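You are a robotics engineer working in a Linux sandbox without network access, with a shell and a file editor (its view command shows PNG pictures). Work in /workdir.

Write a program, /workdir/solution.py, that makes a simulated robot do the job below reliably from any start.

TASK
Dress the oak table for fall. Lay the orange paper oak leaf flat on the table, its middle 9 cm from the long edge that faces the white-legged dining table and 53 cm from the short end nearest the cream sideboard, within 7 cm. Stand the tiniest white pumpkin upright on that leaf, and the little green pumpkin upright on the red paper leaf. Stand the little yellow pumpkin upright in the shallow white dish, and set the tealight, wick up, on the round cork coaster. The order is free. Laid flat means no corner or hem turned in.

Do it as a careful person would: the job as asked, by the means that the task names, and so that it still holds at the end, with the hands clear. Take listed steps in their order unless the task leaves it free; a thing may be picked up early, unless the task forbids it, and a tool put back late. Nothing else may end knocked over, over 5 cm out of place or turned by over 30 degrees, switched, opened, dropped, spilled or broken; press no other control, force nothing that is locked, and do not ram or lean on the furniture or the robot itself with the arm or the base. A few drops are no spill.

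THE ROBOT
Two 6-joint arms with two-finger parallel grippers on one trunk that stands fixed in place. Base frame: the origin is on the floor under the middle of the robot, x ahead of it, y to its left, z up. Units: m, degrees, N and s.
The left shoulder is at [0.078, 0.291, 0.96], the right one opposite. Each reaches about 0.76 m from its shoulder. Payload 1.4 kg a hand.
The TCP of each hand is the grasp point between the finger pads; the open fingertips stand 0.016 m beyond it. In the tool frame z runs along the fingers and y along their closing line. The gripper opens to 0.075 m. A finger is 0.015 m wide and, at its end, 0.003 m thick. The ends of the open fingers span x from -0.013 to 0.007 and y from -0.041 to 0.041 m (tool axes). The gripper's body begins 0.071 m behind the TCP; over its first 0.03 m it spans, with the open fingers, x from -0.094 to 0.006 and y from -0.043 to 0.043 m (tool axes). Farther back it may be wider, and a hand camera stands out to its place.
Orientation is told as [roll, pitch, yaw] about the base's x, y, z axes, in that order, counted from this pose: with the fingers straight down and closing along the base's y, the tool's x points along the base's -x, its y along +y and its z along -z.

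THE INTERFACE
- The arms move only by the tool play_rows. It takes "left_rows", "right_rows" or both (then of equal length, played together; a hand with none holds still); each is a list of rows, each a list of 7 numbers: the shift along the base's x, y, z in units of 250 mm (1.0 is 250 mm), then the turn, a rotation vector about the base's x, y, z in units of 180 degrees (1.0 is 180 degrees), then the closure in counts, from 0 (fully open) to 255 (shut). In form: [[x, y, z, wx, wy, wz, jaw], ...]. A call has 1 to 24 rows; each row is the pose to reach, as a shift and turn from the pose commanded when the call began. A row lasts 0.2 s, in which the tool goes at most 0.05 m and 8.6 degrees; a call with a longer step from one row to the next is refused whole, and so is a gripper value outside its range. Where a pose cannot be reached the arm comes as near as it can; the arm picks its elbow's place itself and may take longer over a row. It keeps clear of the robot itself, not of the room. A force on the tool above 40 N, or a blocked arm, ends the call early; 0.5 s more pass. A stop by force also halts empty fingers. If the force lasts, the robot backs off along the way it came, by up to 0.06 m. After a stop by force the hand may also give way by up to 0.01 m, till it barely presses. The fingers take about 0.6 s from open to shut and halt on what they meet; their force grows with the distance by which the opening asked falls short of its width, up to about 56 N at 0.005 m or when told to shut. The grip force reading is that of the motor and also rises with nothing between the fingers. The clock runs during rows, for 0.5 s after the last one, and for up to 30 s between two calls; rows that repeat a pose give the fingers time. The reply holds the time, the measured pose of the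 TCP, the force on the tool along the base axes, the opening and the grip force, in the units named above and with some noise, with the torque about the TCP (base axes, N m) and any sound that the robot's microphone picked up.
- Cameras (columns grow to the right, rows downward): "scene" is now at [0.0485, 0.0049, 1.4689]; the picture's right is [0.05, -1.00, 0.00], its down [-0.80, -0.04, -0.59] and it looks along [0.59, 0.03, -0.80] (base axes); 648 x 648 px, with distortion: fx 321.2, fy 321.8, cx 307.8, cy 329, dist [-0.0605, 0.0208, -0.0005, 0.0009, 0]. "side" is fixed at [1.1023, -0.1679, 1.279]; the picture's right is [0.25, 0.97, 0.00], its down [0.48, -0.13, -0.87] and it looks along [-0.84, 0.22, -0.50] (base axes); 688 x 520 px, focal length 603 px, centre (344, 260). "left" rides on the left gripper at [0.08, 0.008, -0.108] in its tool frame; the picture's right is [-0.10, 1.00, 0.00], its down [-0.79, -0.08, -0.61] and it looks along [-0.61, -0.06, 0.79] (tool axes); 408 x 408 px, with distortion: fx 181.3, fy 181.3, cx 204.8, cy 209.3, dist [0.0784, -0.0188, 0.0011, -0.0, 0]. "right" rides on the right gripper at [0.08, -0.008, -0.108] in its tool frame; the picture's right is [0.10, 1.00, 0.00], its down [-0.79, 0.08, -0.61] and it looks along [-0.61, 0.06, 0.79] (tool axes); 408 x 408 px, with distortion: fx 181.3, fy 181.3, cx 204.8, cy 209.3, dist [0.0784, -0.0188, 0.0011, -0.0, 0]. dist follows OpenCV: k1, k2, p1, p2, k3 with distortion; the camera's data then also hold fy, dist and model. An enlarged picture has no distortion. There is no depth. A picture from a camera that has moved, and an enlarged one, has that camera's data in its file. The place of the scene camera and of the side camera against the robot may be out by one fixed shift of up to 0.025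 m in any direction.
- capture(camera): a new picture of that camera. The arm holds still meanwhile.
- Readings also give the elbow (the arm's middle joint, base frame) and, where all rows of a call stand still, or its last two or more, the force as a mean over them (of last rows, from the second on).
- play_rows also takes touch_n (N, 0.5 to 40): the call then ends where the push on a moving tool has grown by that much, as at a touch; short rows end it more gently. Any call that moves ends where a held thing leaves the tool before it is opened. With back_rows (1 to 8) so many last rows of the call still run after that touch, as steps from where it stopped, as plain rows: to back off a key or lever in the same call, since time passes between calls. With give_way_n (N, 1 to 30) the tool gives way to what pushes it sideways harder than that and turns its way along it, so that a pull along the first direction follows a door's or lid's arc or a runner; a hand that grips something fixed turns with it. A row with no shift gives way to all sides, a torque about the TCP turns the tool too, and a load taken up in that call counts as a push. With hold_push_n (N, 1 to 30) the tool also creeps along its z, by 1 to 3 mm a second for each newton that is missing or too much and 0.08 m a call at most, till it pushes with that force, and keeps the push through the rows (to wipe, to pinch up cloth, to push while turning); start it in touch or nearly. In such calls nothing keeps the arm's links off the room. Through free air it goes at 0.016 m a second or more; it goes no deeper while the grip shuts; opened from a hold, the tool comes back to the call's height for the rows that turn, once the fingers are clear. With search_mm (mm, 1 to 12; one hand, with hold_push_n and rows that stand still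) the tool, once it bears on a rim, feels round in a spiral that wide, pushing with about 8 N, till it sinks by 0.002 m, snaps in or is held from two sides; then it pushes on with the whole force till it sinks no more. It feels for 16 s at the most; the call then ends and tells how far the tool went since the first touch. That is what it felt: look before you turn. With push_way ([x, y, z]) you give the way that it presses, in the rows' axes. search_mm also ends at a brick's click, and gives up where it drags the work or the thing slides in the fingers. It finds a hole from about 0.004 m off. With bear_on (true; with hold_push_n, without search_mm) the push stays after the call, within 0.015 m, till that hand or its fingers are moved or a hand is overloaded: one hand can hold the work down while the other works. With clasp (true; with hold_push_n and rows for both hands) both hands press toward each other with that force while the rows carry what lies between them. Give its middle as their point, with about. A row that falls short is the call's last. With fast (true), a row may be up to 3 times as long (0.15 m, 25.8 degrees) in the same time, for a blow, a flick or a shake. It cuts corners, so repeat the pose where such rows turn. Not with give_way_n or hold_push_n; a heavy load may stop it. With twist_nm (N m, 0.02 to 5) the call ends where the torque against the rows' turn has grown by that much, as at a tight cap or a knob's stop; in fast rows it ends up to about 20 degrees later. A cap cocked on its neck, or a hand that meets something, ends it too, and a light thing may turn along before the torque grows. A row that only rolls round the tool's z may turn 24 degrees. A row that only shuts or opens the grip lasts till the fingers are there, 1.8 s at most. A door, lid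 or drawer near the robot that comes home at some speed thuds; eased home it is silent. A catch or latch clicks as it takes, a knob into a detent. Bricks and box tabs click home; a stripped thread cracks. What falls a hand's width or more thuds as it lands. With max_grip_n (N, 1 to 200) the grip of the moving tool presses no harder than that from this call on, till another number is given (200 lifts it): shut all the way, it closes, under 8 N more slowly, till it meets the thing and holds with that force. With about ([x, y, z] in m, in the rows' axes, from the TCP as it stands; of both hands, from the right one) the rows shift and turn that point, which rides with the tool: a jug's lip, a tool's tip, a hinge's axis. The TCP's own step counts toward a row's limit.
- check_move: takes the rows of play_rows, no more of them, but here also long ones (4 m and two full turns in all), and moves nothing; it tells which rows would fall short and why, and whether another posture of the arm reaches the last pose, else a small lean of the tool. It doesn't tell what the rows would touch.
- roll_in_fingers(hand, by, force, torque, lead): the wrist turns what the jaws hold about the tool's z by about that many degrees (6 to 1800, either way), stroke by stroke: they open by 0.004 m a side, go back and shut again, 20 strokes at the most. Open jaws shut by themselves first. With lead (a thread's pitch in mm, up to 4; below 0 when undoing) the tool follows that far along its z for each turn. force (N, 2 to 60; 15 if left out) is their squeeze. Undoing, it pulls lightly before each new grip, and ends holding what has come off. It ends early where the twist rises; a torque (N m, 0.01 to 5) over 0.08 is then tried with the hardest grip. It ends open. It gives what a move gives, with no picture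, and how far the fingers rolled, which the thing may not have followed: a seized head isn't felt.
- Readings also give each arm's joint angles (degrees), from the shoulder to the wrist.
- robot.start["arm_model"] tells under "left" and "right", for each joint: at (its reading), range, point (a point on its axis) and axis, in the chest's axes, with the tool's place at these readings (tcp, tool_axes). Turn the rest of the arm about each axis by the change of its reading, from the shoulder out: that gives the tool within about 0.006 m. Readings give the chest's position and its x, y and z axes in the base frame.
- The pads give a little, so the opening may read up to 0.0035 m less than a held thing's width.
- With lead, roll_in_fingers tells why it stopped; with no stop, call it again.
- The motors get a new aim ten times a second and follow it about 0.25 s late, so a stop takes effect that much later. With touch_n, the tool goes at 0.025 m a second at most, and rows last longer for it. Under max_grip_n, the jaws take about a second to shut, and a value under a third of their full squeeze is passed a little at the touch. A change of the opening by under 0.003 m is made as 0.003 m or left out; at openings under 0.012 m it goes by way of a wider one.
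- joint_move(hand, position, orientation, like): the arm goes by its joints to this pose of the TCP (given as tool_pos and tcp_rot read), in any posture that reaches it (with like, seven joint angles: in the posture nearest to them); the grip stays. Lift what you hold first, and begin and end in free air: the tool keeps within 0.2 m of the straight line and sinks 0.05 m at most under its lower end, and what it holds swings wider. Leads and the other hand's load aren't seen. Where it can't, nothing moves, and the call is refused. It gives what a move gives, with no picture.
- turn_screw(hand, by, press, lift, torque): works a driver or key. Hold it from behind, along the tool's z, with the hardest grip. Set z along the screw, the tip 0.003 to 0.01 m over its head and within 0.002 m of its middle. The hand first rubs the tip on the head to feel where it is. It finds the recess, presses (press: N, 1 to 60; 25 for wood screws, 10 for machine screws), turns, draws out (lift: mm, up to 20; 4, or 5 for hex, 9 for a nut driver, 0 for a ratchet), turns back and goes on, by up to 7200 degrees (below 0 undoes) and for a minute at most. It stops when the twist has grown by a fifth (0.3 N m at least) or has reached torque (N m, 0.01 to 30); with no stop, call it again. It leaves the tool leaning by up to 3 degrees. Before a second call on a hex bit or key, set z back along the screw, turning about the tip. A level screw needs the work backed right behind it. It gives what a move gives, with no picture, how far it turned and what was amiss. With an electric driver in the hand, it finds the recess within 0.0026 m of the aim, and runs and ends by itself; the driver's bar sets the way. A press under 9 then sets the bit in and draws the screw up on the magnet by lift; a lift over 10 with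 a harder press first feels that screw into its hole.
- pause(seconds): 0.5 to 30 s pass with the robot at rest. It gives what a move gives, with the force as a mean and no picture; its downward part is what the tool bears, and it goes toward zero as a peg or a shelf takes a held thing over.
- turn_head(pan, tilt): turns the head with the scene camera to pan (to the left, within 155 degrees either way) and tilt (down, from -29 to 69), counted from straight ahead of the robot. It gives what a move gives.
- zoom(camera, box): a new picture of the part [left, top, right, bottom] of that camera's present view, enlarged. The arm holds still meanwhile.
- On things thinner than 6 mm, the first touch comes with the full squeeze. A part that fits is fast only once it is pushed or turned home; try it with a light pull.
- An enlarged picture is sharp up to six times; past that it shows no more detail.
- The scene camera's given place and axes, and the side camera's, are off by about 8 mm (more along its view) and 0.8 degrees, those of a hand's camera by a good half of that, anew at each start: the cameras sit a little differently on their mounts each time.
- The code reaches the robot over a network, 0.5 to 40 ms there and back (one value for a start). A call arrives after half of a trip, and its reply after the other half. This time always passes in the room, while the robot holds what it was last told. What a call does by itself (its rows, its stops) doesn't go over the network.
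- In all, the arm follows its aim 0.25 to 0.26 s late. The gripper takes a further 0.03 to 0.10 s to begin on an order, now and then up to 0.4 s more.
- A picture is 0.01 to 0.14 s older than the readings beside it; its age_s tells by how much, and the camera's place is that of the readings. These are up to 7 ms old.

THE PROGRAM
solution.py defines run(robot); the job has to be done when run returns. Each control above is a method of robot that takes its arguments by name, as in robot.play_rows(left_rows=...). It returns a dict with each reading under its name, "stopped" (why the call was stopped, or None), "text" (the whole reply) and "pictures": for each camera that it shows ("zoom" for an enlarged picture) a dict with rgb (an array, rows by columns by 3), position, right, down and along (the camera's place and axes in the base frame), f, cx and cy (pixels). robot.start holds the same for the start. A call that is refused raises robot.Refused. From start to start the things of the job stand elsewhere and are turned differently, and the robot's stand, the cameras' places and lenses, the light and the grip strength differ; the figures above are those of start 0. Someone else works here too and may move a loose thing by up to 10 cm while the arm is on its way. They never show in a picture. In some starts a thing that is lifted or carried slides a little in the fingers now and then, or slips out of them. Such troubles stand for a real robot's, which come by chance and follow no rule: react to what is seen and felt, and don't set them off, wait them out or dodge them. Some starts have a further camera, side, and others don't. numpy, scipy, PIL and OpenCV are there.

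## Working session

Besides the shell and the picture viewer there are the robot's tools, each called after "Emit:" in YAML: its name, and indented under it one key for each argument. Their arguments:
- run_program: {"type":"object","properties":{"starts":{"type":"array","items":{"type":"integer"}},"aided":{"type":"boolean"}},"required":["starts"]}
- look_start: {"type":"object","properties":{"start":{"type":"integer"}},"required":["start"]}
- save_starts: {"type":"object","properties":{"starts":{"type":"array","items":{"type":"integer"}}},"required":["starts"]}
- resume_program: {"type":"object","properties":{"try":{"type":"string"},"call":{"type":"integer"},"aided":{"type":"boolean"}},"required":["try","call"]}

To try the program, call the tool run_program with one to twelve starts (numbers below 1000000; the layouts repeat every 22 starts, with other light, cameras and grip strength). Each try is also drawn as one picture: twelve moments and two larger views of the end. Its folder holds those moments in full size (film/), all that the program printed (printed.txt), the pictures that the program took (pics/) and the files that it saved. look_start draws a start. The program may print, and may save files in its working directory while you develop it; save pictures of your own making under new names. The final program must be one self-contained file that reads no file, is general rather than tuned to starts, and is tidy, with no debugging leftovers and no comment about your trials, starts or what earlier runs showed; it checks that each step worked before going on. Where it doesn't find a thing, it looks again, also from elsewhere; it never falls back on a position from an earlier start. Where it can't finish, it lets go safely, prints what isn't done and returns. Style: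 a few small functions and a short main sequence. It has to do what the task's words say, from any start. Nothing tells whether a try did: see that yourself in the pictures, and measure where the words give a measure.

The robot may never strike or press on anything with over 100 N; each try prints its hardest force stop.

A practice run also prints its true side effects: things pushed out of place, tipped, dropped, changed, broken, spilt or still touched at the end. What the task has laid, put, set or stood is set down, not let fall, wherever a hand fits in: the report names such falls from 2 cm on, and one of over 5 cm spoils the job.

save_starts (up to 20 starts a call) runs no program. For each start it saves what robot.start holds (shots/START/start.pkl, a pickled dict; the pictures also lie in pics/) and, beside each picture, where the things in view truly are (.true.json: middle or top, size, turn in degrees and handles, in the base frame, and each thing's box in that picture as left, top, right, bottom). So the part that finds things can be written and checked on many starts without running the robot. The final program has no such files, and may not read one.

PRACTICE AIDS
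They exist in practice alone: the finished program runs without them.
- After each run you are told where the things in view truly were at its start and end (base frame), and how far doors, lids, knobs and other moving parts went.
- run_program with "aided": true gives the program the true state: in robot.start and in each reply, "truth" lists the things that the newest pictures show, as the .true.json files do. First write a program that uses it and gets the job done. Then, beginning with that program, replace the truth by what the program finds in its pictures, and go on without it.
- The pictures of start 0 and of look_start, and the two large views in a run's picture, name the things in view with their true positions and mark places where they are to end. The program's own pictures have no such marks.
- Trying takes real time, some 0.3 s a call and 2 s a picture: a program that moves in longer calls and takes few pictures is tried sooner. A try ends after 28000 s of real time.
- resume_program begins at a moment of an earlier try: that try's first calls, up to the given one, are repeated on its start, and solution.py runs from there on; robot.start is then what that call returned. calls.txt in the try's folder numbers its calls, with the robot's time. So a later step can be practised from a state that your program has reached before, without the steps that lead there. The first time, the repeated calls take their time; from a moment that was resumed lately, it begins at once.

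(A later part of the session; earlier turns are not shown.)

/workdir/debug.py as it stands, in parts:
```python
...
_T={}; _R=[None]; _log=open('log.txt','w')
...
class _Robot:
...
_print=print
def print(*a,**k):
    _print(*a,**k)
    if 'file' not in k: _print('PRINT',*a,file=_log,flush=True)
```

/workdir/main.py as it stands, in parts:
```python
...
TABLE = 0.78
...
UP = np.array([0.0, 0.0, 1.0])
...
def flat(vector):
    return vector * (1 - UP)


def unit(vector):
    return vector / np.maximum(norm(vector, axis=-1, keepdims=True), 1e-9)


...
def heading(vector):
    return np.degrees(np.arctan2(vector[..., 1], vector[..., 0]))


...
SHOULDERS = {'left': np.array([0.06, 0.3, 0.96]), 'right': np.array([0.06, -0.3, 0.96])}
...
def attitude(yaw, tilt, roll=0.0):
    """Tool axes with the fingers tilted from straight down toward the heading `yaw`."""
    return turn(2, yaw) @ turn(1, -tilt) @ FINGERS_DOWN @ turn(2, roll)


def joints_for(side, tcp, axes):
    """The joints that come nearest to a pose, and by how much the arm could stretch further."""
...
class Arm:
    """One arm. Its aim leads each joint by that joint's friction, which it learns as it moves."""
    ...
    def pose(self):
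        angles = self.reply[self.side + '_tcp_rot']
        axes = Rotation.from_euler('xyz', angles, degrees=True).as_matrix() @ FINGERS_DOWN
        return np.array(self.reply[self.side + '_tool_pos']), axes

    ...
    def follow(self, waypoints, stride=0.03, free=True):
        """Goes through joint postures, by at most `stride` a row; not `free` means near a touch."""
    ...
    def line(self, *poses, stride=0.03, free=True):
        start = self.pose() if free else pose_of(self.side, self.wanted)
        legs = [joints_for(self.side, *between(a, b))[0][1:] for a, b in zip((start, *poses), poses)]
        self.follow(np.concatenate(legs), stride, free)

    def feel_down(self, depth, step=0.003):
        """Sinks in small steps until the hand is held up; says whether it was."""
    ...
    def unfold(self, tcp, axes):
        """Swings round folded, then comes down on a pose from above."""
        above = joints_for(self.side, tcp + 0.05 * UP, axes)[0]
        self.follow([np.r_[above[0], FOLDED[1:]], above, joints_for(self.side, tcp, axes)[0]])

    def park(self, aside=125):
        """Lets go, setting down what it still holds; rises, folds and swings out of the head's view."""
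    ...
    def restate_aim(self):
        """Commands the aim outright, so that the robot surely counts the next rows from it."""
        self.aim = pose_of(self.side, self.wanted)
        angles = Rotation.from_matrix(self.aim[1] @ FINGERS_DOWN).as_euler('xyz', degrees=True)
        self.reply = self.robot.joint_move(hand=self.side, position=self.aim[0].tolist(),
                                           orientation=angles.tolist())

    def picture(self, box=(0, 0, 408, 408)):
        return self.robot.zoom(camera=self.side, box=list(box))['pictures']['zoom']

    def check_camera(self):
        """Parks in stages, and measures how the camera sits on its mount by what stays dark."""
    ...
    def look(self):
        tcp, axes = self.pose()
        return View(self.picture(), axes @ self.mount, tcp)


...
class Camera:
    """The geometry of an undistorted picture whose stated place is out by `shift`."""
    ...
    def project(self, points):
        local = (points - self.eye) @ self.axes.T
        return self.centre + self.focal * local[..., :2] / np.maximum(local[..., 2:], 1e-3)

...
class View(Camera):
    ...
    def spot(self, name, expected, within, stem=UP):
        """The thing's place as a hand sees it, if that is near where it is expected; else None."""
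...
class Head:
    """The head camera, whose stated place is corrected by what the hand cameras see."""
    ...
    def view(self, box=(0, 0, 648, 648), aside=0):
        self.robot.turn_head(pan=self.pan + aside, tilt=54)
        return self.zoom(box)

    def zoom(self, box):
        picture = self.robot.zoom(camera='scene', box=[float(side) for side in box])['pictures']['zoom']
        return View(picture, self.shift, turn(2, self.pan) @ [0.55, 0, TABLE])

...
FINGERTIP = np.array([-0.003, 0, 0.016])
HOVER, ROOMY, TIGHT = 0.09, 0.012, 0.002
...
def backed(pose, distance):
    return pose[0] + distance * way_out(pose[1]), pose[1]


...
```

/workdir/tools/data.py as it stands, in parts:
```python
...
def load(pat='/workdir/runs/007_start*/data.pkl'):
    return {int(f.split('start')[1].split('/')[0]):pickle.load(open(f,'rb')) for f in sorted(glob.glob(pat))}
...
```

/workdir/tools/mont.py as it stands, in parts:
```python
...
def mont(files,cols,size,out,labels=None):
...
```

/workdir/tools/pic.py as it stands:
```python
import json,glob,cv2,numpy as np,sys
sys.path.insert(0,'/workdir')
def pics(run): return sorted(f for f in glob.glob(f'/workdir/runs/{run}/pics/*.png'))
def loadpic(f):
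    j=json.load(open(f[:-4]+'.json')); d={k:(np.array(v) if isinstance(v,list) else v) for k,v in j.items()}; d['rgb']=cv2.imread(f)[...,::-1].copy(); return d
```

View /workdir/view/a.png

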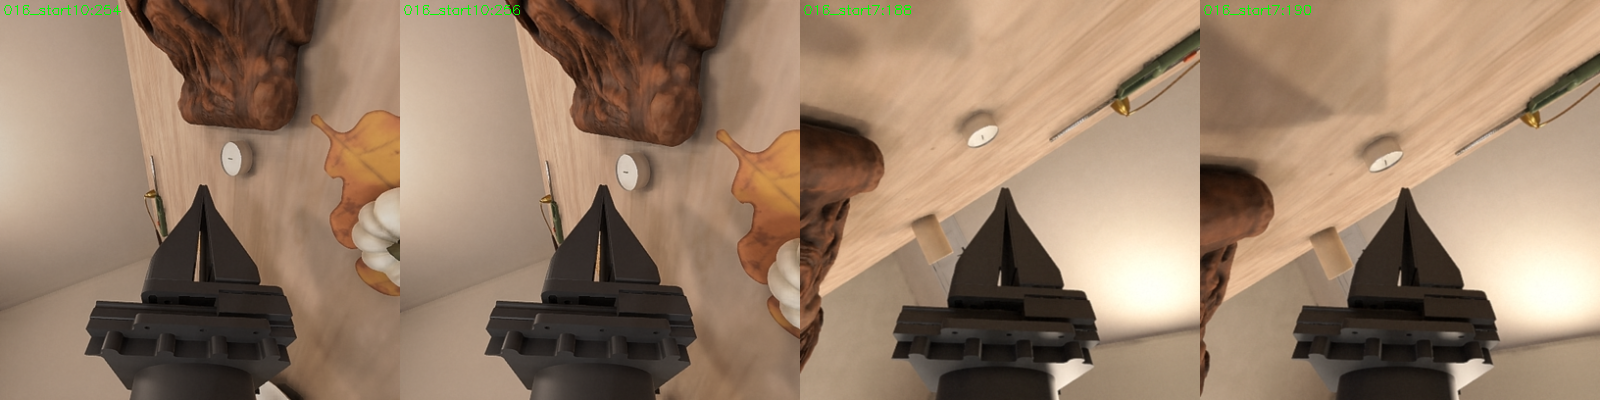

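```bash
cd /workdir && cat > exp_drag.py <<'E'


def run(robot):
    robot=_R[0]=_Robot(robot)
    head, arms = Head(robot), {side: Arm(robot, side) for side in SHOULDERS}
    arm=arms['right']; arm.check_camera(); arms['left'].park()
    head.view(); arm.opening=0; first=True
    for tilt,roll,off,press in ((50,0,-6,8),(50,0,8,8),(62,-90,-6,8),(62,-90,8,8),(62,-90,8,16),(60,-90,24,8),(62,-90,14,8)):
        T=_T['tealight'][0].copy(); T[2]=TABLE+.015; out=unit(flat(T-SHOULDERS['right']))
        axes=attitude(heading(out),tilt,roll); tcp=T+.002*UP-axes@FINGERTIP
        if first: arm.unfold(*backed((tcp,axes),HOVER)); first=False
        else: arm.line(backed((tcp,axes),HOVER))
        gap=np.zeros(3)
        for back in (HOVER,.04):
            arm.line(backed((tcp+gap,axes),back),stride=.015); seen=arm.look().spot('tealight',T+gap,.05)
            gap=gap if seen is None else seen-T
        start=tcp+gap+out*off/1000
        arm.line((start+.018*UP,axes),stride=.01); arm.feel_down(.05); z=arm.pose()[0][2]; arm.picture()
        low=flat(start)+(z-press/1000)*UP
        arm.line((low,axes),stride=.008,free=False); arm.picture(); t0=_T['tealight'][0].copy()
        arm.line((low-.025*out,axes),stride=.005,free=False); arm.picture(); t1=_T['tealight']; z1=arm.pose()[0][2]
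        arm.line((arm.pose()[0]+.05*UP,axes),stride=.012); arm.picture()
        _print('TEST',tilt,roll,off,press,'contact dz',round((z-start[2])*1000,1),'after',round((z1-start[2])*1000,1),'moved at press',(t0-T)[:2]*1000,'drag',(t1[0]-t0)*1000,t1[1],'end',(_T['tealight'][0]-t0)*1000)
    arm.park()
E
cat main.py debug.py exp_drag.py > solution.py; python3 - <<'E'
import json
j=json.load(open('/workdir/shots/8/pics/000_scene.true.json')); j=j if isinstance(j,list) else next(v for v in j.values() if isinstance(v,list))
print([t for t in j if t['name']=='tealight'])
E
```

```text
[{'name': 'tealight', 'centre': [0.606, -0.155, 0.788], 'size': [0.038, 0.038, 0.017], 'yaw': 152.0, 'tilt': 0, 'foot_top_z': [0.78, 0.797]}]
```

Emit:
run_program:
  starts: [9]
  aided: true

```text
start 9: the program ran to its end; ended at 158 s after 180 calls; force stops 0; side effects: none; picture: runs/017_start9/film.png
truly, at the start (base frame, m): paper oak leaf middle [0.424, -0.349, 0.78], its own corners [[0.509, -0.393, 0.78], [0.404, -0.283, 0.78], [0.36, -0.351, 0.78], [0.448, -0.411, 0.78]], 100% lying open; table edge near the pumpkin candle top [0.42, -0.17, 0.78], turned 180.0 degrees; tiny white pumpkin middle [0.509, -0.125, 0.806], turned 4.0 degrees; tealight middle [0.662, -0.164, 0.788], turned 11.0 degrees; coaster top [0.66, 0.0, 0.786], turned 180.0 degrees; little green pumpkin middle [0.71, 0.122, 0.813], turned -67.0 degrees; red paper leaf middle [0.615, 0.24, 0.78], its own corners [[0.708, 0.26, 0.78], [0.556, 0.275, 0.78], [0.568, 0.196, 0.78], [0.672, 0.206, 0.78]], 100% lying open; little yellow pumpkin middle [0.445, 0.273, 0.811], turned -92.0 degrees; candle dish top [0.43, 0.12, 0.786], turned 180.0 degrees; white candle dish middle [0.43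, 0.12, 0.79], turned 180.0 degrees; blue pumpkin lid middle [0.395, -0.53, 0.822], turned 144.0 degrees; brown carved bookend middle [0.604, -0.378, 0.878], turned 180.0 degrees; coaster middle [0.66, 0.0, 0.783], turned 180.0 degrees
truly, at the end (base frame, m): paper oak leaf middle [0.424, -0.349, 0.78], its own corners [[0.509, -0.393, 0.78], [0.404, -0.283, 0.78], [0.36, -0.351, 0.78], [0.448, -0.411, 0.78]], 100% lying open; table edge near the pumpkin candle top [0.42, -0.17, 0.78], turned 180.0 degrees; tiny white pumpkin middle [0.474, -0.131, 0.806], turned 5.0 degrees; tealight middle [0.631, -0.174, 0.788], turned 9.0 degrees; coaster top [0.66, 0.0, 0.786], turned 180.0 degrees; little green pumpkin middle [0.71, 0.122, 0.813], turned -67.0 degrees; red paper leaf middle [0.615, 0.24, 0.78], its own corners [[0.708, 0.26, 0.78], [0.556, 0.275, 0.78], [0.568, 0.196, 0.78], [0.672, 0.206, 0.78]], 100% lying open; little yellow pumpkin middle [0.445, 0.273, 0.811], turned -92.0 degrees; candle dish top [0.43, 0.12, 0.786], turned 180.0 degrees
TEST 50 0 -6 8 contact dz 3.4 after -8.7 moved at press [0. 0.] drag [0. 0. 0.] 0 end [0. 0. 0.]
TEST 50 0 8 8 contact dz 1.6 after -2.9 moved at press [0. 0.] drag [0. 0. 0.] 0 end [0. 0. 0.]
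TEST 62 -90 -6 8 contact dz -9.0 after -22.5 moved at press [0. 0.] drag [-2. -1.  0.] 0 end [-2. -1.  0.]
TEST 62 -90 8 8 contact dz -7.9 after -7.8 moved at press [0. 0.] drag [-6. -2.  0.] 0 end [-6. -2.  0.]
TEST 62 -90 8 16 contact dz -8.4 after -8.8 moved at press [2. 0.] drag [-5. -1.  1.] 0 end [-5. -1.  0.]
TEST 60 -90 24 8 contact dz -9.3 after -7.3 moved at press [1. 0.] drag [-16.  -4.  -1.] 0 end [-16.  -4.  -1.]
TEST 62 -90 14 8 contact dz -8.0 after -7.6 moved at press [1. 0.] drag [-6. -2.  0.] 0 end [-6. -2.  0.]
```

```bash
cd /workdir/tools && python3 - <<'E'
from pic import *; from mont import mont
F=[f for f in pics('017_start9') if 'zoom' in f][4:]
ims=[];labs=[]
for k in range(7):
    for j in (2,4):
        im=cv2.imread(F[6*k+j]); ims.append(im[120:270,130:280]); labs.append(f'test{k+1} '+('contact' if j==2 else 'dragged'))
mont(ims,6,260,'/workdir/view/a.png',labs)
E
grep -e touch -e felt ../runs/017_start9/log.txt | sed -e 's/  */ /g' | cut -c1-150 | awk '/felt/{c=3} c>0{print; c--}'
```

```text
[28 40s] felt True z 820.8
[30 41s] touch z 820.2 err [4.2 0.4 7.4] dq [-0.07, -0.54, 0.27, -1.33, 0.08, -0.15] F [-2.4, -1.2, 2.8] w 0.0
[32 43s] touch z 808.7 err [-2.5 -0.5 -4.1] dq [0.02, 0.18, 0.41, -0.09, -0.01, -0.16] F [9.5, 1.3, -2.4] w 0.0
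[48 55s] felt True z 820.5
[50 55s] touch z 820.4 err [2.9 0.6 7.9] dq [-0.01, -0.83, 0.64, -1.31, 0.04, -0.11] F [-3.0, -0.8, 3.1] w 0.0
[52 57s] touch z 816.0 err [2.4 0.4 3.5] dq [-0.03, -0.27, 0.38, -1.22, 0.08, -0.06] F [6.2, 0.9, -2.1] w 0.0
[72 75s] felt True z 815.9
[74 75s] touch z 816.0 err [4. 1.3 8.1] dq [-0.02, -0.36, -0.4, -0.55, 0.07, -0.04] F [-4.1, -1.3, 3.4] w 0.0
[76 77s] touch z 802.4 err [-3.3 -0.6 -5.5] dq [-0.01, 0.3, 0.51, -0.11, 0.19, -0.03] F [4.2, 0.7, -2.8] w 0.0
[95 90s] felt True z 816.7
[97 91s] touch z 816.2 err [3.9 1.4 7.5] dq [0.03, -0.26, -0.48, -0.46, -0.06, -0.08] F [-2.3, 0.3, 3.0] w 0.0
[99 93s] touch z 816.8 err [2.7 0.6 8.1] dq [-0.05, -0.39, 0.25, -1.57, 0.08, -0.2] F [3.5, 1.1, -2.4] w 0.0
[118 106s] felt True z 816.3
[120 107s] touch z 815.4 err [ 6.6 2.1 15.1] dq [0.06, -0.61, -0.44, -1.66, -0.22, -0.03] F [-4.8, -2.0, 3.8] w 0.0
[122 109s] touch z 815.9 err [ 6. 2.1 15.6] dq [0.03, -0.82, -0.12, -1.87, -0.02, -0.15] F [3.2, -0.1, -1.7] w 0.0
[143 124s] felt True z 814.9
[145 124s] touch z 816.2 err [3.9 1.8 9.3] dq [0.06, -0.48, -0.32, -0.6, -0.01, -0.12] F [6.1, 2.1, -3.4] w 0.0
[147 126s] touch z 816.9 err [ 4.2 1.5 10. ] dq [-0.03, -0.33, 0.17, -2.16, 0.17, -0.19] F [3.4, 1.0, -2.7] w 0.0
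[167 140s] felt True z 815.8
[169 141s] touch z 815.7 err [4.3 1.2 7.9] dq [0.02, -0.09, -0.3, -1.41, -0.11, 0.11] F [-4.4, -0.6, 1.8] w 0.0
[171 143s] touch z 816.2 err [3.3 1.1 8.4] dq [0.01, -0.29, 0.08, -1.7, -0.03, 0.05] F [4.5, 0.5, -1.9] w 0.0
```

View /workdir/view/a.png

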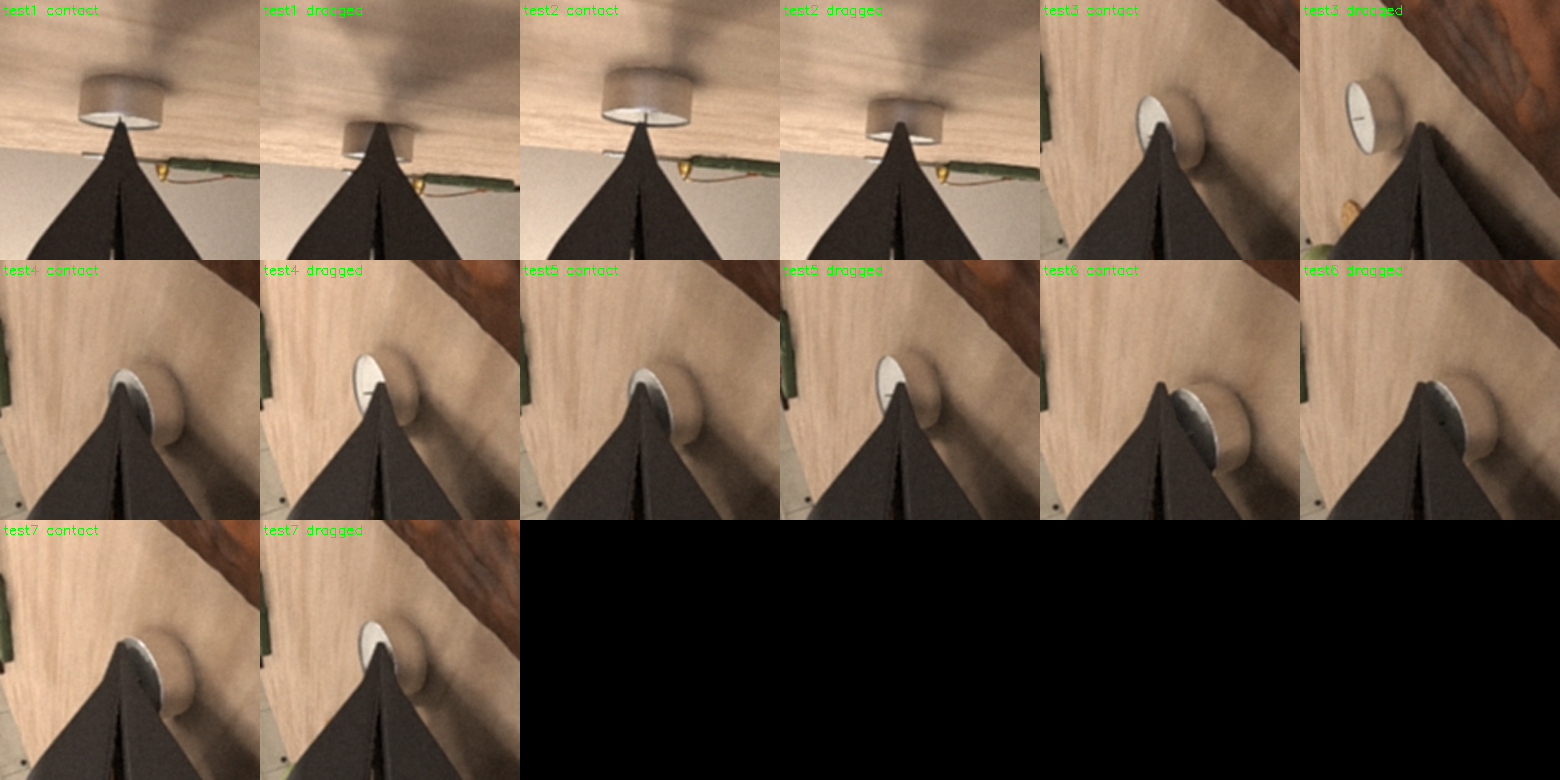

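```bash
cd /workdir && sed -n 170,190p runs/016_start10/calls.txt | tr '\n' ';'; cat > exp_drag.py <<'E'


def run(robot):
    robot=_R[0]=_Robot(robot)
    arm=Arm(robot,'right'); robot.turn_head(pan=15,tilt=54); robot.zoom(camera='scene',box=[0,0,648,648])
    arm.restate_aim(); arm.opening=0; first=True; gap=np.array([-.007,-.005,.026])
    for k in range(12):
        T=_T['tealight'][0].copy(); T[2]=TABLE+.015; out=unit(flat(T+gap-SHOULDERS['right']))
        def best():
            for off in np.arange(.028,-.01,-.002):
                for tilt in range(46,68,2):
                    axes=attitude(heading(out)+10,tilt,-90); tcp=T+gap+out*off-.002*UP-axes@FINGERTIP
                    if joints_for('right',tcp,axes)[1]>0: return off,tilt,tcp,axes
        off,tilt,start,axes=best()
        if first: arm.unfold(*backed((start,axes),HOVER)); first=False
        arm.line(backed((start,axes),.04),stride=.015); seen=arm.look().spot('tealight',T+gap,.05)
        if seen is not None: gap=seen-T
        off,tilt,start,axes=best()
        arm.line((start+.012*UP,axes),stride=.01); arm.feel_down(.05); z=arm.pose()[0][2]; arm.picture()
        low=flat(start)+(z-.008)*UP; t0=_T['tealight'][0].copy(); way=unit(out+[1,0,0]); moved=[]
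        arm.line((low,axes),stride=.008,free=False)
        for d in (.015,.03,.045):
            arm.line((low-d*way,axes),stride=.005,free=False); arm.picture(); moved.append((round(((t0-_T['tealight'][0])@way)*1000),round((arm.pose()[0][2]-z)*1000)))
        arm.line((arm.pose()[0]+.04*UP,axes),stride=.012); arm.picture()
        r=norm(flat(_T['tealight'][0]-SHOULDERS['right']))
        _print('TEST off',round(off*1000),'tilt',tilt,'gap',gap*1000,'contact dz',round((z-start[2])*1000,1),'at press',(t0-T)[:2]*1000,'moved,z',moved,_T['tealight'],round(r,3))
        if r<.69: break
    arm.park()
E
cat main.py debug.py exp_drag.py > solution.py
```

```text
170 258.6 s play_rows;171 259.3 s play_rows;172 260.0 s play_rows;173 260.7 s play_rows;174 261.4 s play_rows;175 262.1 s play_rows;176 263.1 s play_rows;177 265.2 s play_rows;178 270.5 s play_rows;179 274.6 s play_rows;180 275.4 s joint_move;181 276.4 s turn_head;182 276.4 s zoom;183 278.9 s turn_head;184 278.9 s zoom;185 280.6 s turn_head;186 280.6 s zoom;187 280.7 s zoom;188 281.0 s zoom;189 281.2 s zoom;190 289.5 s play_rows;
```

Emit:
resume_program:
  try: "016_start10"
  call: 180
  aided: true

```text
start 10: the program ran to its end; ended at 450 s after 227 calls; force stops 0; side effects: none; picture: runs/018_start10/film.png
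truly, at the start (base frame, m): paper oak leaf middle [0.759, -0.229, 0.78], its own corners [[0.849, -0.201, 0.78], [0.698, -0.197, 0.78], [0.715, -0.276, 0.78], [0.819, -0.256, 0.78]], 100% lying open; table edge near the pumpkin candle top [0.629, -0.106, 0.78], turned -135.0 degrees; tiny white pumpkin middle [0.606, -0.025, 0.806], turned 36.0 degrees; tealight middle [0.774, -0.011, 0.788], turned -38.0 degrees; coaster top [0.679, 0.184, 0.786], turned -135.0 degrees; little green pumpkin middle [0.563, 0.16, 0.813], turned 131.0 degrees; red paper leaf middle [0.477, 0.322, 0.78], its own corners [[0.529, 0.402, 0.78], [0.411, 0.305, 0.78], [0.476, 0.257, 0.78], [0.541, 0.338, 0.78]], 100% lying open; little yellow pumpkin middle [0.335, 0.238, 0.811], turned 122.0 degrees; candle dish top [0.431, 0.106, 0.786], turned -135.0 degrees; white candle dish middle [0.431, 0.106, 0.79], turned -135.0 degrees; coaster middle [0.679, 0.184, 0.783], turned -135.0 degrees
truly, at the end (base frame, m): paper oak leaf middle [0.658, -0.119, 0.78], its own corners [[0.749, -0.092, 0.78], [0.598, -0.087, 0.78], [0.613, -0.166, 0.78], [0.718, -0.148, 0.78]], 100% lying open; table edge near the pumpkin candle top [0.629, -0.106, 0.78], turned -135.0 degrees; tiny white pumpkin middle [0.657, -0.117, 0.806], turned 15.0 degrees; tealight middle [0.778, -0.009, 0.788], turned -38.0 degrees; coaster top [0.679, 0.184, 0.786], turned -135.0 degrees; little green pumpkin middle [0.481, 0.322, 0.813], turned 156.0 degrees; red paper leaf middle [0.478, 0.322, 0.78], its own corners [[0.529, 0.402, 0.78], [0.411, 0.305, 0.78], [0.476, 0.257, 0.78], [0.541, 0.338, 0.78]], 100% lying open; little yellow pumpkin middle [0.431, 0.105, 0.817], turned 177.0 degrees; candle dish top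 [0.431, 0.106, 0.786], turned -135.0 degrees
TEST off 2 tilt 66 gap [-5.4  1.9 20.7] contact dz 3.2 at press [1. 1.] moved,z [(1, -1), (2, -12), (2, -13)] (array([ 0.8, -0. ,  0.8]), 0) 0.769
TEST off 4 tilt 66 gap [-5.3 -1.7 19.4] contact dz 4.5 at press [0. 0.] moved,z [(0, -1), (0, -15), (0, -11)] (array([ 0.8, -0. ,  0.8]), 0) 0.769
TEST off 6 tilt 66 gap [-5.8 -1.3 19.8] contact dz 3.7 at press [0. 0.] moved,z [(0, 0), (0, -11), (0, -9)] (array([ 0.8, -0. ,  0.8]), 0) 0.769
TEST off 4 tilt 66 gap [-5.7 -1.  18.1] contact dz 5.5 at press [0. 0.] moved,z [(0, -2), (0, -14), (0, -9)] (array([ 0.8, -0. ,  0.8]), 0) 0.769
TEST off 6 tilt 66 gap [-5.8 -2.1 18.5] contact dz 5.1 at press [0. 0.] moved,z [(-1, -3), (-1, -9), (-1, -8)] (array([ 0.8, -0. ,  0.8]), 0) 0.77
TEST off 4 tilt 66 gap [-5.8 -1.2 18.4] contact dz 8.7 at press [0. 0.] moved,z [(0, -3), (0, -15), (0, -11)] (array([ 0.8, -0. ,  0.8]), 0) 0.77
TEST off 4 tilt 66 gap [-5.5 -0.7 17.7] contact dz 5.5 at press [0. 0.] moved,z [(0, -2), (0, -14), (0, -11)] (array([ 0.8, -0. ,  0.8]), 0) 0.77
TEST off 4 tilt 66 gap [-5.8 -1.  18.6] contact dz 4.3 at press [1. 1.] moved,z [(0, -3), (0, -7), (0, -8)] (array([ 0.8, -0. ,  0.8]), 0) 0.772
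TEST off 2 tilt 66 gap [-5.2 -2.1 20.1] contact dz 3.4 at press [0. 0.] moved,z [(0, 0), (0, -12), (0, -8)] (array([ 0.8, -0. ,  0.8]), 0) 0.772
TEST off 2 tilt 66 gap [-5.  -2.2 18.5] contact dz 4.5 at press [1. 0.] moved,z [(-1, -6), (-1, -5), (-1, -7)] (array([ 0.8, -0. ,  0.8]), 0) 0.773
TEST off 2 tilt 66 gap [-6.1 -1.3 19.8] contact dz 3.1 at press [0. 0.] moved,z [(0, -14), (0, -5), (0, -8)] (array([ 0.8, -0. ,  0.8]), 0) 0.774
TEST off 0 tilt 66 gap [-5.  -2.3 20.7] contact dz 2.8 at press [1. 0.] moved,z [(0, 0), (0, -11), (0, -11)] (array([ 0.8, -0. ,  0.8]), 0) 0.775
```

```bash
cd /workdir/tools && python3 - <<'E'
from pic import *; from mont import mont
F=[f for f in pics('018_start10') if 'zoom' in f]
F=F[-72:]
ims=[];labs=[]
for k in (0,2,5):
    for j in range(5):
        im=cv2.imread(F[6*k+j]); ims.append(im[110:270,130:290]); labs.append(f'stroke{k+1}.{j}')
mont(ims,5,300,'/workdir/view/a.png',labs)
E
grep -e touch -e felt -e move ../runs/018_start10/log.txt | sed -e 's/  */ /g' | cut -c1-150 | sed -n 1,18p; python3 - <<'E'
import pickle,json
s=pickle.load(open('/workdir/shots/10/start.pkl','rb'))
print(json.dumps(s['arm_model']['right'],default=lambda x:x.tolist())[:1800])
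E
```

```text
[6 289s] move z 906.8 err [ 0.9 -0.3 0.9] dq [-0.07, 0.09, -0.26, -0.03, 0.08, 0.22] F [1.6, 0.5, 2.7] w 0.5
[7 291s] move z 865.2 err [0.6 0.5 4. ] dq [0.06, -0.3, 0.35, -0.77, -0.16, -0.02] F [-15.0, -6.8, 3.4] w 0.5
[9 292s] move z 840.3 err [2.5 1.3 8.1] dq [0.02, 0.05, -0.81, -0.56, -0.02, 0.22] F [-12.5, -6.3, 4.2] w 0.5
[10 293s] touch z 832.6 err [ 1.3 -0.2 3.4] dq [-0.06, -0.18, 0.3, -0.93, 0.02, 0.12] F [-11.2, -4.9, 2.9] w 0.5
[11 294s] touch z 830.9 err [2.4 0.6 4.7] dq [-0.03, 0.43, -0.99, -0.55, 0.02, 0.17] F [-13.2, -6.2, 3.4] w 0.5
[12 294s] touch z 829.0 err [ 2.7 -0.5 5.8] dq [-0.14, 0.12, -0.61, -0.62, 0.12, 0.12] F [-5.0, -2.7, 2.0] w 0.5
[13 295s] touch z 827.2 err [1.8 0.2 7. ] dq [-0.04, -0.4, 0.01, -0.52, 0.01, 0.14] F [-4.2, -2.0, 2.2] w 0.5
[14 296s] touch z 824.0 err [1.3 0.6 6.8] dq [-0.02, -0.64, 0.56, -0.82, 0.08, 0.11] F [-3.0, -1.3, 2.2] w 0.5
[15 297s] touch z 823.0 err [2.8 0.5 8.8] dq [-0.05, -0.28, -0.09, -1.14, 0.02, 0.12] F [-7.6, -4.1, 2.8] w 0.5
[16 297s] touch z 823.4 err [ 3.9 1.1 12.2] dq [-0.05, -0.11, -0.87, -0.93, 0.04, 0.18] F [3.8, 2.2, 1.4] w 0.5
[16 297s] felt True z 823.4
[18 298s] touch z 824.1 err [1.6 0.2 8.7] dq [-0.04, -0.96, 0.9, -0.95, 0.03, -0.07] F [11.3, 4.6, -2.5] w 0.5
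[19 299s] touch z 822.6 err [3.4 0.9 7.2] dq [-0.08, 0.18, -0.68, -1.01, 0.15, -0.16] F [13.3, 5.4, -3.2] w 0.5
[21 301s] touch z 811.5 err [-1.4 0. -3.9] dq [0.02, 0.17, 0.46, -0.42, 0.13, -0.2] F [12.6, 5.4, -6.0] w 0.5
[23 302s] touch z 810.1 err [-0.9 -0.2 -5.3] dq [-0.05, 0.52, 0.1, -0.4, 0.28, -0.27] F [4.7, 1.6, -2.7] w 0.5
[25 303s] move z 844.1 err [-0.9 -0.7 -6. ] dq [-0.06, 0.47, 0.2, -0.26, 0.14, -0.34] F [11.6, 4.0, -5.6] w 0.5
[27 304s] move z 851.3 err [-1.5 -0.7 -4.6] dq [0.07, 0.11, 0.15, 0.52, -0.35, 0.02] F [-14.7, -7.1, 3.4] w 0.5
[29 306s] move z 834.1 err [ 0.3 -0.8 3.2] dq [-0.06, -0.81, 1.5, -1.3, -0.03, -0.1] F [-14.2, -5.0, 3.4] w 0.5
{"at": [41.92, 12.42, 0.0, 85.63, 81.66, 90.28, 41.8], "range": [[-148.0, 173.0], [-88.0, 118.0], [0.0, 0.0], [2.0, 175.0], [-88.0, 88.0], [2.0, 178.0], [-118.0, 118.0]], "point": [[0.06, -0.3, -0.0409], [0.0749, -0.2866, 0.0], [0.0749, -0.2866, 0.0], [0.1171, -0.2487, 0.2578], [0.3039, -0.081, 0.2829], [0.3335, -0.0544, 0.2091], [0.3044, -0.0808, 0.1736]], "axis": [[0.0, 0.0, 1.0], [-0.6681, 0.7441, 0.0], [0.0, 0.0, 0.0], [-0.6681, 0.7441, 0.0], [-0.6681, 0.7441, 0.0], [-0.7441, -0.6681, -0.005], [0.007, -0.0004, -1.0]], "slides": [false, false, false, false, false, false, false], "tcp": [0.2613, -0.0809, 0.0423], "tool_axes": [[-1.0, -0.0021, -0.007], [-0.0021, 1.0, -0.0004], [0.007, -0.0004, -1.0]]}
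```

View /workdir/view/a.png

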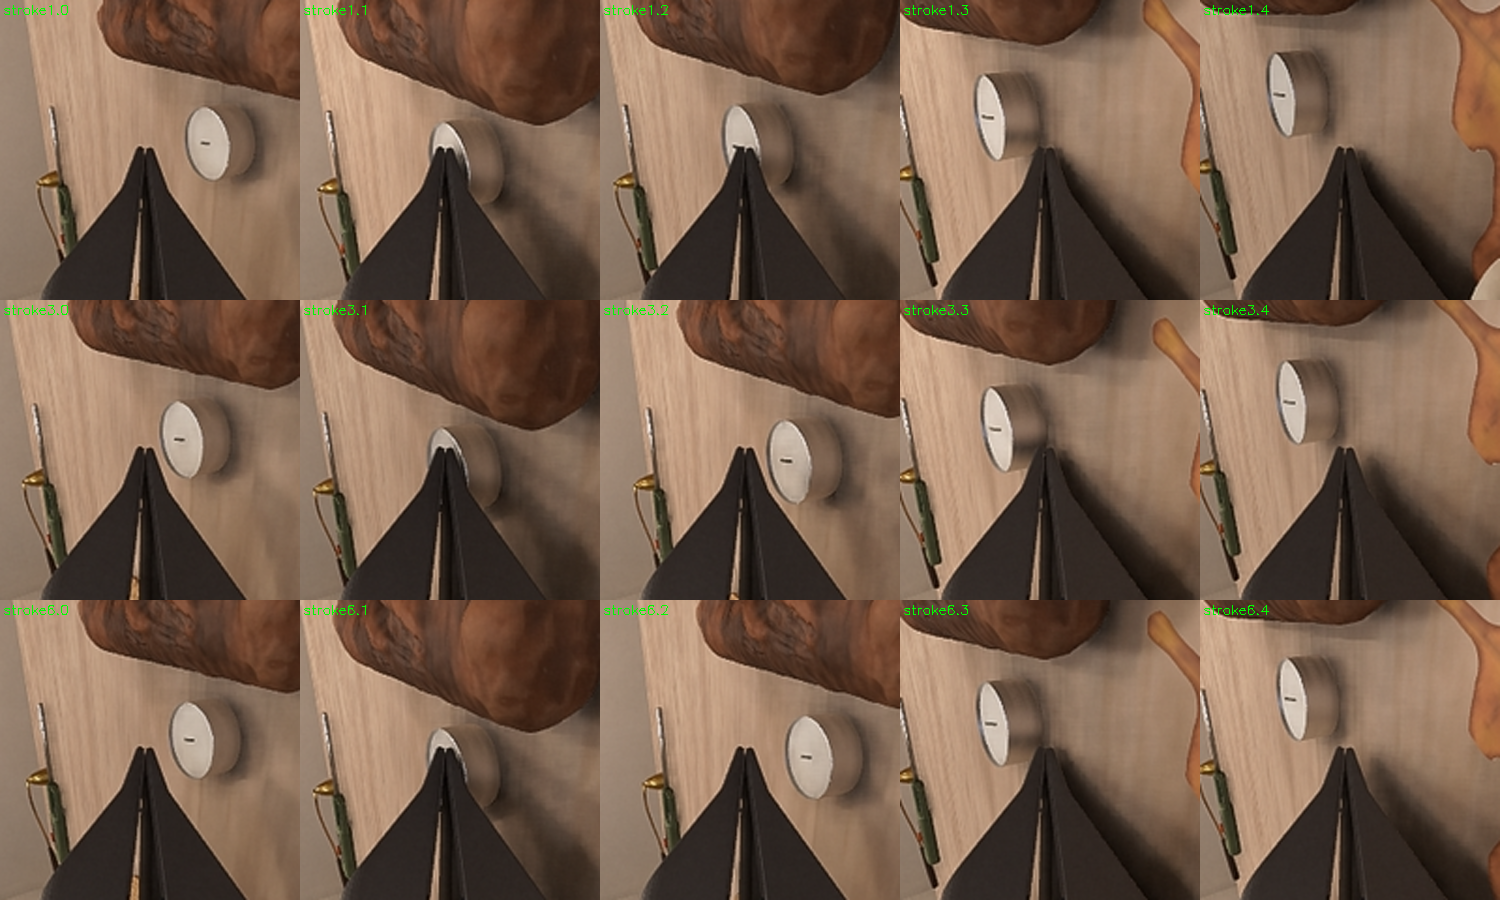

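```bash
cd /workdir && cat > exp_drag.py <<'E'


def run(robot):
    robot=_R[0]=_Robot(robot)
    head, arms = Head(robot), {side: Arm(robot, side) for side in SHOULDERS}
    arms['left'].park(); arm=arms['right']; arm.park(); arm.opening=0; D=[]
    for roll,tilt in ((-90,110),(0,110)):
        tcp=np.array([.5,-.08,1.1]); axes=attitude(10,tilt,roll)
        arm.follow([joints_for('right',tcp,axes)[0]])
        robot.turn_head(pan=-8,tilt=42); cam=Camera(robot.zoom(camera='scene',box=[0,0,648,648])['pictures']['zoom'])
        px=cam.project(tcp+axes@[-.02,0,-.06])
        D.append((robot.zoom(camera='scene',box=[float(x) for x in (*(px-85),*(px+85))])['pictures']['zoom'],arm.pose()))
    _pickle.dump(D,open('data.pkl','wb'))
E
cat main.py debug.py exp_drag.py > solution.py
```

```text
(no output)
```

Emit:
run_program:
  starts: [0]
  aided: true

```text
start 0: the program ran to its end; ended at 37 s after 15 calls; force stops 0; side effects: none; picture: runs/019_start0/film.png
truly, at the start (base frame, m): paper oak leaf middle [0.424, -0.299, 0.78], its own corners [[0.509, -0.343, 0.78], [0.404, -0.233, 0.78], [0.36, -0.301, 0.78], [0.448, -0.361, 0.78]], 100% lying open; table edge near the pumpkin candle top [0.42, -0.12, 0.78], turned 180.0 degrees; tiny white pumpkin middle [0.453, 0.013, 0.806], turned -94.0 degrees; tealight middle [0.683, -0.103, 0.788], turned -140.0 degrees; coaster top [0.66, 0.05, 0.786], turned 180.0 degrees; little green pumpkin middle [0.675, 0.156, 0.813], turned 115.0 degrees; red paper leaf middle [0.615, 0.29, 0.78], its own corners [[0.708, 0.31, 0.78], [0.556, 0.325, 0.78], [0.568, 0.246, 0.78], [0.672, 0.256, 0.78]], 100% lying open; little yellow pumpkin middle [0.447, 0.357, 0.811], turned 5.0 degrees; candle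 dish top [0.43, 0.17, 0.786], turned 180.0 degrees; white candle dish middle [0.43, 0.17, 0.79], turned 180.0 degrees; coaster middle [0.66, 0.05, 0.783], turned 180.0 degrees
truly, at the end (base frame, m): paper oak leaf middle [0.424, -0.299, 0.78], its own corners [[0.509, -0.343, 0.78], [0.404, -0.233, 0.78], [0.36, -0.301, 0.78], [0.448, -0.361, 0.78]], 100% lying open; table edge near the pumpkin candle top [0.42, -0.12, 0.78], turned 180.0 degrees; tiny white pumpkin middle [0.453, 0.013, 0.806], turned -94.0 degrees; tealight middle [0.683, -0.103, 0.788], turned -140.0 degrees; coaster top [0.66, 0.05, 0.786], turned 180.0 degrees; little green pumpkin middle [0.675, 0.156, 0.813], turned 115.0 degrees; red paper leaf middle [0.615, 0.29, 0.78], its own corners [[0.708, 0.31, 0.78], [0.556, 0.325, 0.78], [0.568, 0.246, 0.78], [0.672, 0.256, 0.78]], 100% lying open; little yellow pumpkin middle [0.447, 0.357, 0.811], turned 5.0 degrees; candle dish top [0.43, 0.17, 0.786], turned 180.0 degrees; coaster middle [0.66, 0.05, 0.783], turned 180.0 degrees; brown carved bookend middle [0.604, -0.328, 0.878], turned 180.0 degrees; white candle dish middle [0.43, 0.17, 0.79], turned 180.0 degrees
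```

```bash
cd /workdir/tools && python3 - <<'E'
from pic import *; from main import *; import pickle
D=pickle.load(open('/workdir/runs/019_start0/data.pkl','rb')); ims=[]
for k,(pic,(tcp,axes)) in enumerate(D):
    c=Camera(pic); im=np.clip(pic['rgb'][...,::-1].astype(float)**.6*9.5,0,255).astype(np.uint8).copy()
    for z in np.arange(-.1,.021,.01):
        for x in np.arange(-.1,.051,.01):
            p=tcp+axes@([x,0,z] if k==0 else [0,x+.02,z]); q=c.project(p)
            cv2.circle(im,tuple(int(t) for t in q),2 if abs(z)<1e-6 or abs(x+(0 if k==0 else .02))<1e-6 else 1,(0,0,255),-1)
    ims.append(im)
cv2.imwrite('/workdir/view/a.png',np.hstack(ims))
E
```

```text
(no output)
```

View /workdir/view/a.png

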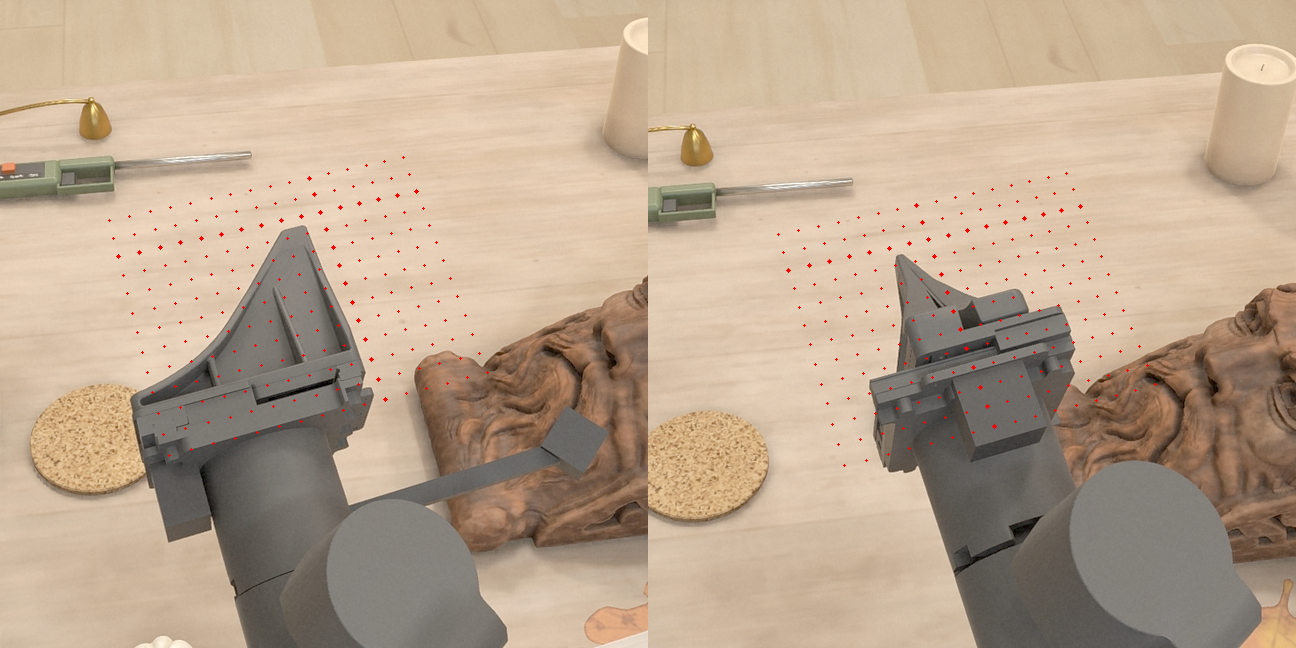

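```bash
cd /workdir; cat > exp_drag.py <<'E'


def run(robot):
    global SPAN
    SPAN=.516
    robot=_R[0]=_Robot(robot)
    arms={s:Arm(robot,s) for s in SHOULDERS}; robot.turn_head(pan=15,tilt=54); robot.zoom(camera='scene',box=[0,0,648,648])
    for side,way,swing,tilt,angle in (('right',1,-8,70,8),('left',-1,0,68,9),('right',1,25,60,7)):
        arm=arms[side]; arm.restate_aim(); arm.opening=0; S=SHOULDERS[side]
        gap=np.array([-.004,0,.02])
        T=_T['tealight'][0].copy(); T[2]=TABLE+.015
        def best():
            axes=attitude(heading(T+gap-S)+way*swing,tilt,way*90); fwd=unit(flat(axes[:,2]))
            for off in np.arange(.012,-.03,-.001):
                tcp=T+gap+fwd*off-.011*UP-axes@[.007+.019+.004,0,.016]
                if joints_for(side,tcp,axes)[1]>0: return off,tcp,axes
        off,start,axes=best(); _print('x axis',axes[:,0]*10)
        arm.unfold(*backed((start,axes),HOVER))
        for back in (HOVER,.05):
            arm.line(backed((start,axes),back),stride=.015); seen=arm.look().spot('tealight',T+gap,.05)
            if seen is not None: gap=seen-T
            off,start,axes=best()
        arm.line((start+.025*UP,axes),stride=.01); arm.feel_down(.05); z=arm.pose()[0][2]; arm.picture()
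        q=joints_for(side,flat(start)+(z+.001)*UP,axes)[0]; t0=_T['tealight'][0].copy(); moved=[]
        for part in (.25,.5,.75,1):
            arm.follow([q+[way*angle*part,0,0,0,0,0]],stride=.006,free=False); arm.picture()
            moved.append([round(norm(flat(_T['tealight'][0]-s))*1000) for s in SHOULDERS.values()]+[round((arm.pose()[0][2]-z)*1000)])
        arm.line((arm.pose()[0]+.05*UP,axes),stride=.012)
        _print('TEST',side,'off',round(off*1000),'gap',gap*1000,'contact dz',round((z-start[2])*1000,1),'at press',(t0-T)[:2]*1000,'L,R,z',moved,_T['tealight'][0]*1000)
        arm.park(); robot.zoom(camera='scene',box=[0,0,648,648])
E
cat main.py debug.py exp_drag.py > solution.py
```

```text
(no output)
```

Emit:
resume_program:
  try: "016_start10"
  call: 180
  aided: true

```text
start 10: the program crashed; ended at 363 s after 65 calls; force stops 0; side effects: none; picture: runs/020_start10/film.png
truly, at the start (base frame, m): paper oak leaf middle [0.759, -0.229, 0.78], its own corners [[0.849, -0.201, 0.78], [0.698, -0.197, 0.78], [0.715, -0.276, 0.78], [0.819, -0.256, 0.78]], 100% lying open; table edge near the pumpkin candle top [0.629, -0.106, 0.78], turned -135.0 degrees; tiny white pumpkin middle [0.606, -0.025, 0.806], turned 36.0 degrees; tealight middle [0.774, -0.011, 0.788], turned -38.0 degrees; coaster top [0.679, 0.184, 0.786], turned -135.0 degrees; little green pumpkin middle [0.563, 0.16, 0.813], turned 131.0 degrees; red paper leaf middle [0.477, 0.322, 0.78], its own corners [[0.529, 0.402, 0.78], [0.411, 0.305, 0.78], [0.476, 0.257, 0.78], [0.541, 0.338, 0.78]], 100% lying open; little yellow pumpkin middle [0.335, 0.238, 0.811], turned 122.0 degrees; candle dish top [0.431, 0.106, 0.786], turned -135.0 degrees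; white candle dish middle [0.431, 0.106, 0.79], turned -135.0 degrees; coaster middle [0.679, 0.184, 0.783], turned -135.0 degrees
truly, at the end (base frame, m): paper oak leaf middle [0.658, -0.119, 0.78], its own corners [[0.749, -0.092, 0.78], [0.598, -0.087, 0.78], [0.613, -0.166, 0.78], [0.718, -0.148, 0.78]], 100% lying open; table edge near the pumpkin candle top [0.629, -0.106, 0.78], turned -135.0 degrees; tiny white pumpkin middle [0.657, -0.117, 0.806], turned 15.0 degrees; tealight middle [0.774, -0.011, 0.788], turned -38.0 degrees; coaster top [0.675, 0.18, 0.786], turned -136.0 degrees; little green pumpkin middle [0.481, 0.322, 0.813], turned 156.0 degrees; red paper leaf middle [0.478, 0.322, 0.78], its own corners [[0.529, 0.402, 0.78], [0.411, 0.305, 0.78], [0.476, 0.257, 0.78], [0.541, 0.338, 0.78]], 100% lying open; little yellow pumpkin middle [0.431, 0.105, 0.817], turned 177.0 degrees; candle dish top [0.431, 0.106, 0.786], turned -135.0 degrees
x axis [-2.4  9.7 -0. ]
TEST right off 12 gap [-11.1   6.2  24.9] contact dz 22.5 at press [0. 0.] L,R,z [[779, 770, -5], [779, 770, 4], [779, 770, 4], [779, 770, 0]] [774. -11. 788.]
x axis [-4.  -9.2 -0. ]
TEST left off -20 gap [  1.8   1.4 -11.4] contact dz 14.6 at press [0. 0.] L,R,z [[779, 770, 3], [779, 770, 3], [779, 770, 6], [779, 770, -1]] [774. -11. 788.]
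Traceback (most recent call last):
  File "solution.py", line 1116, in run
    off,start,axes=best(); _print('x axis',axes[:,0]*10)
    ^^^^^^^^^^^^^^
TypeError: cannot unpack non-iterable NoneType object
```

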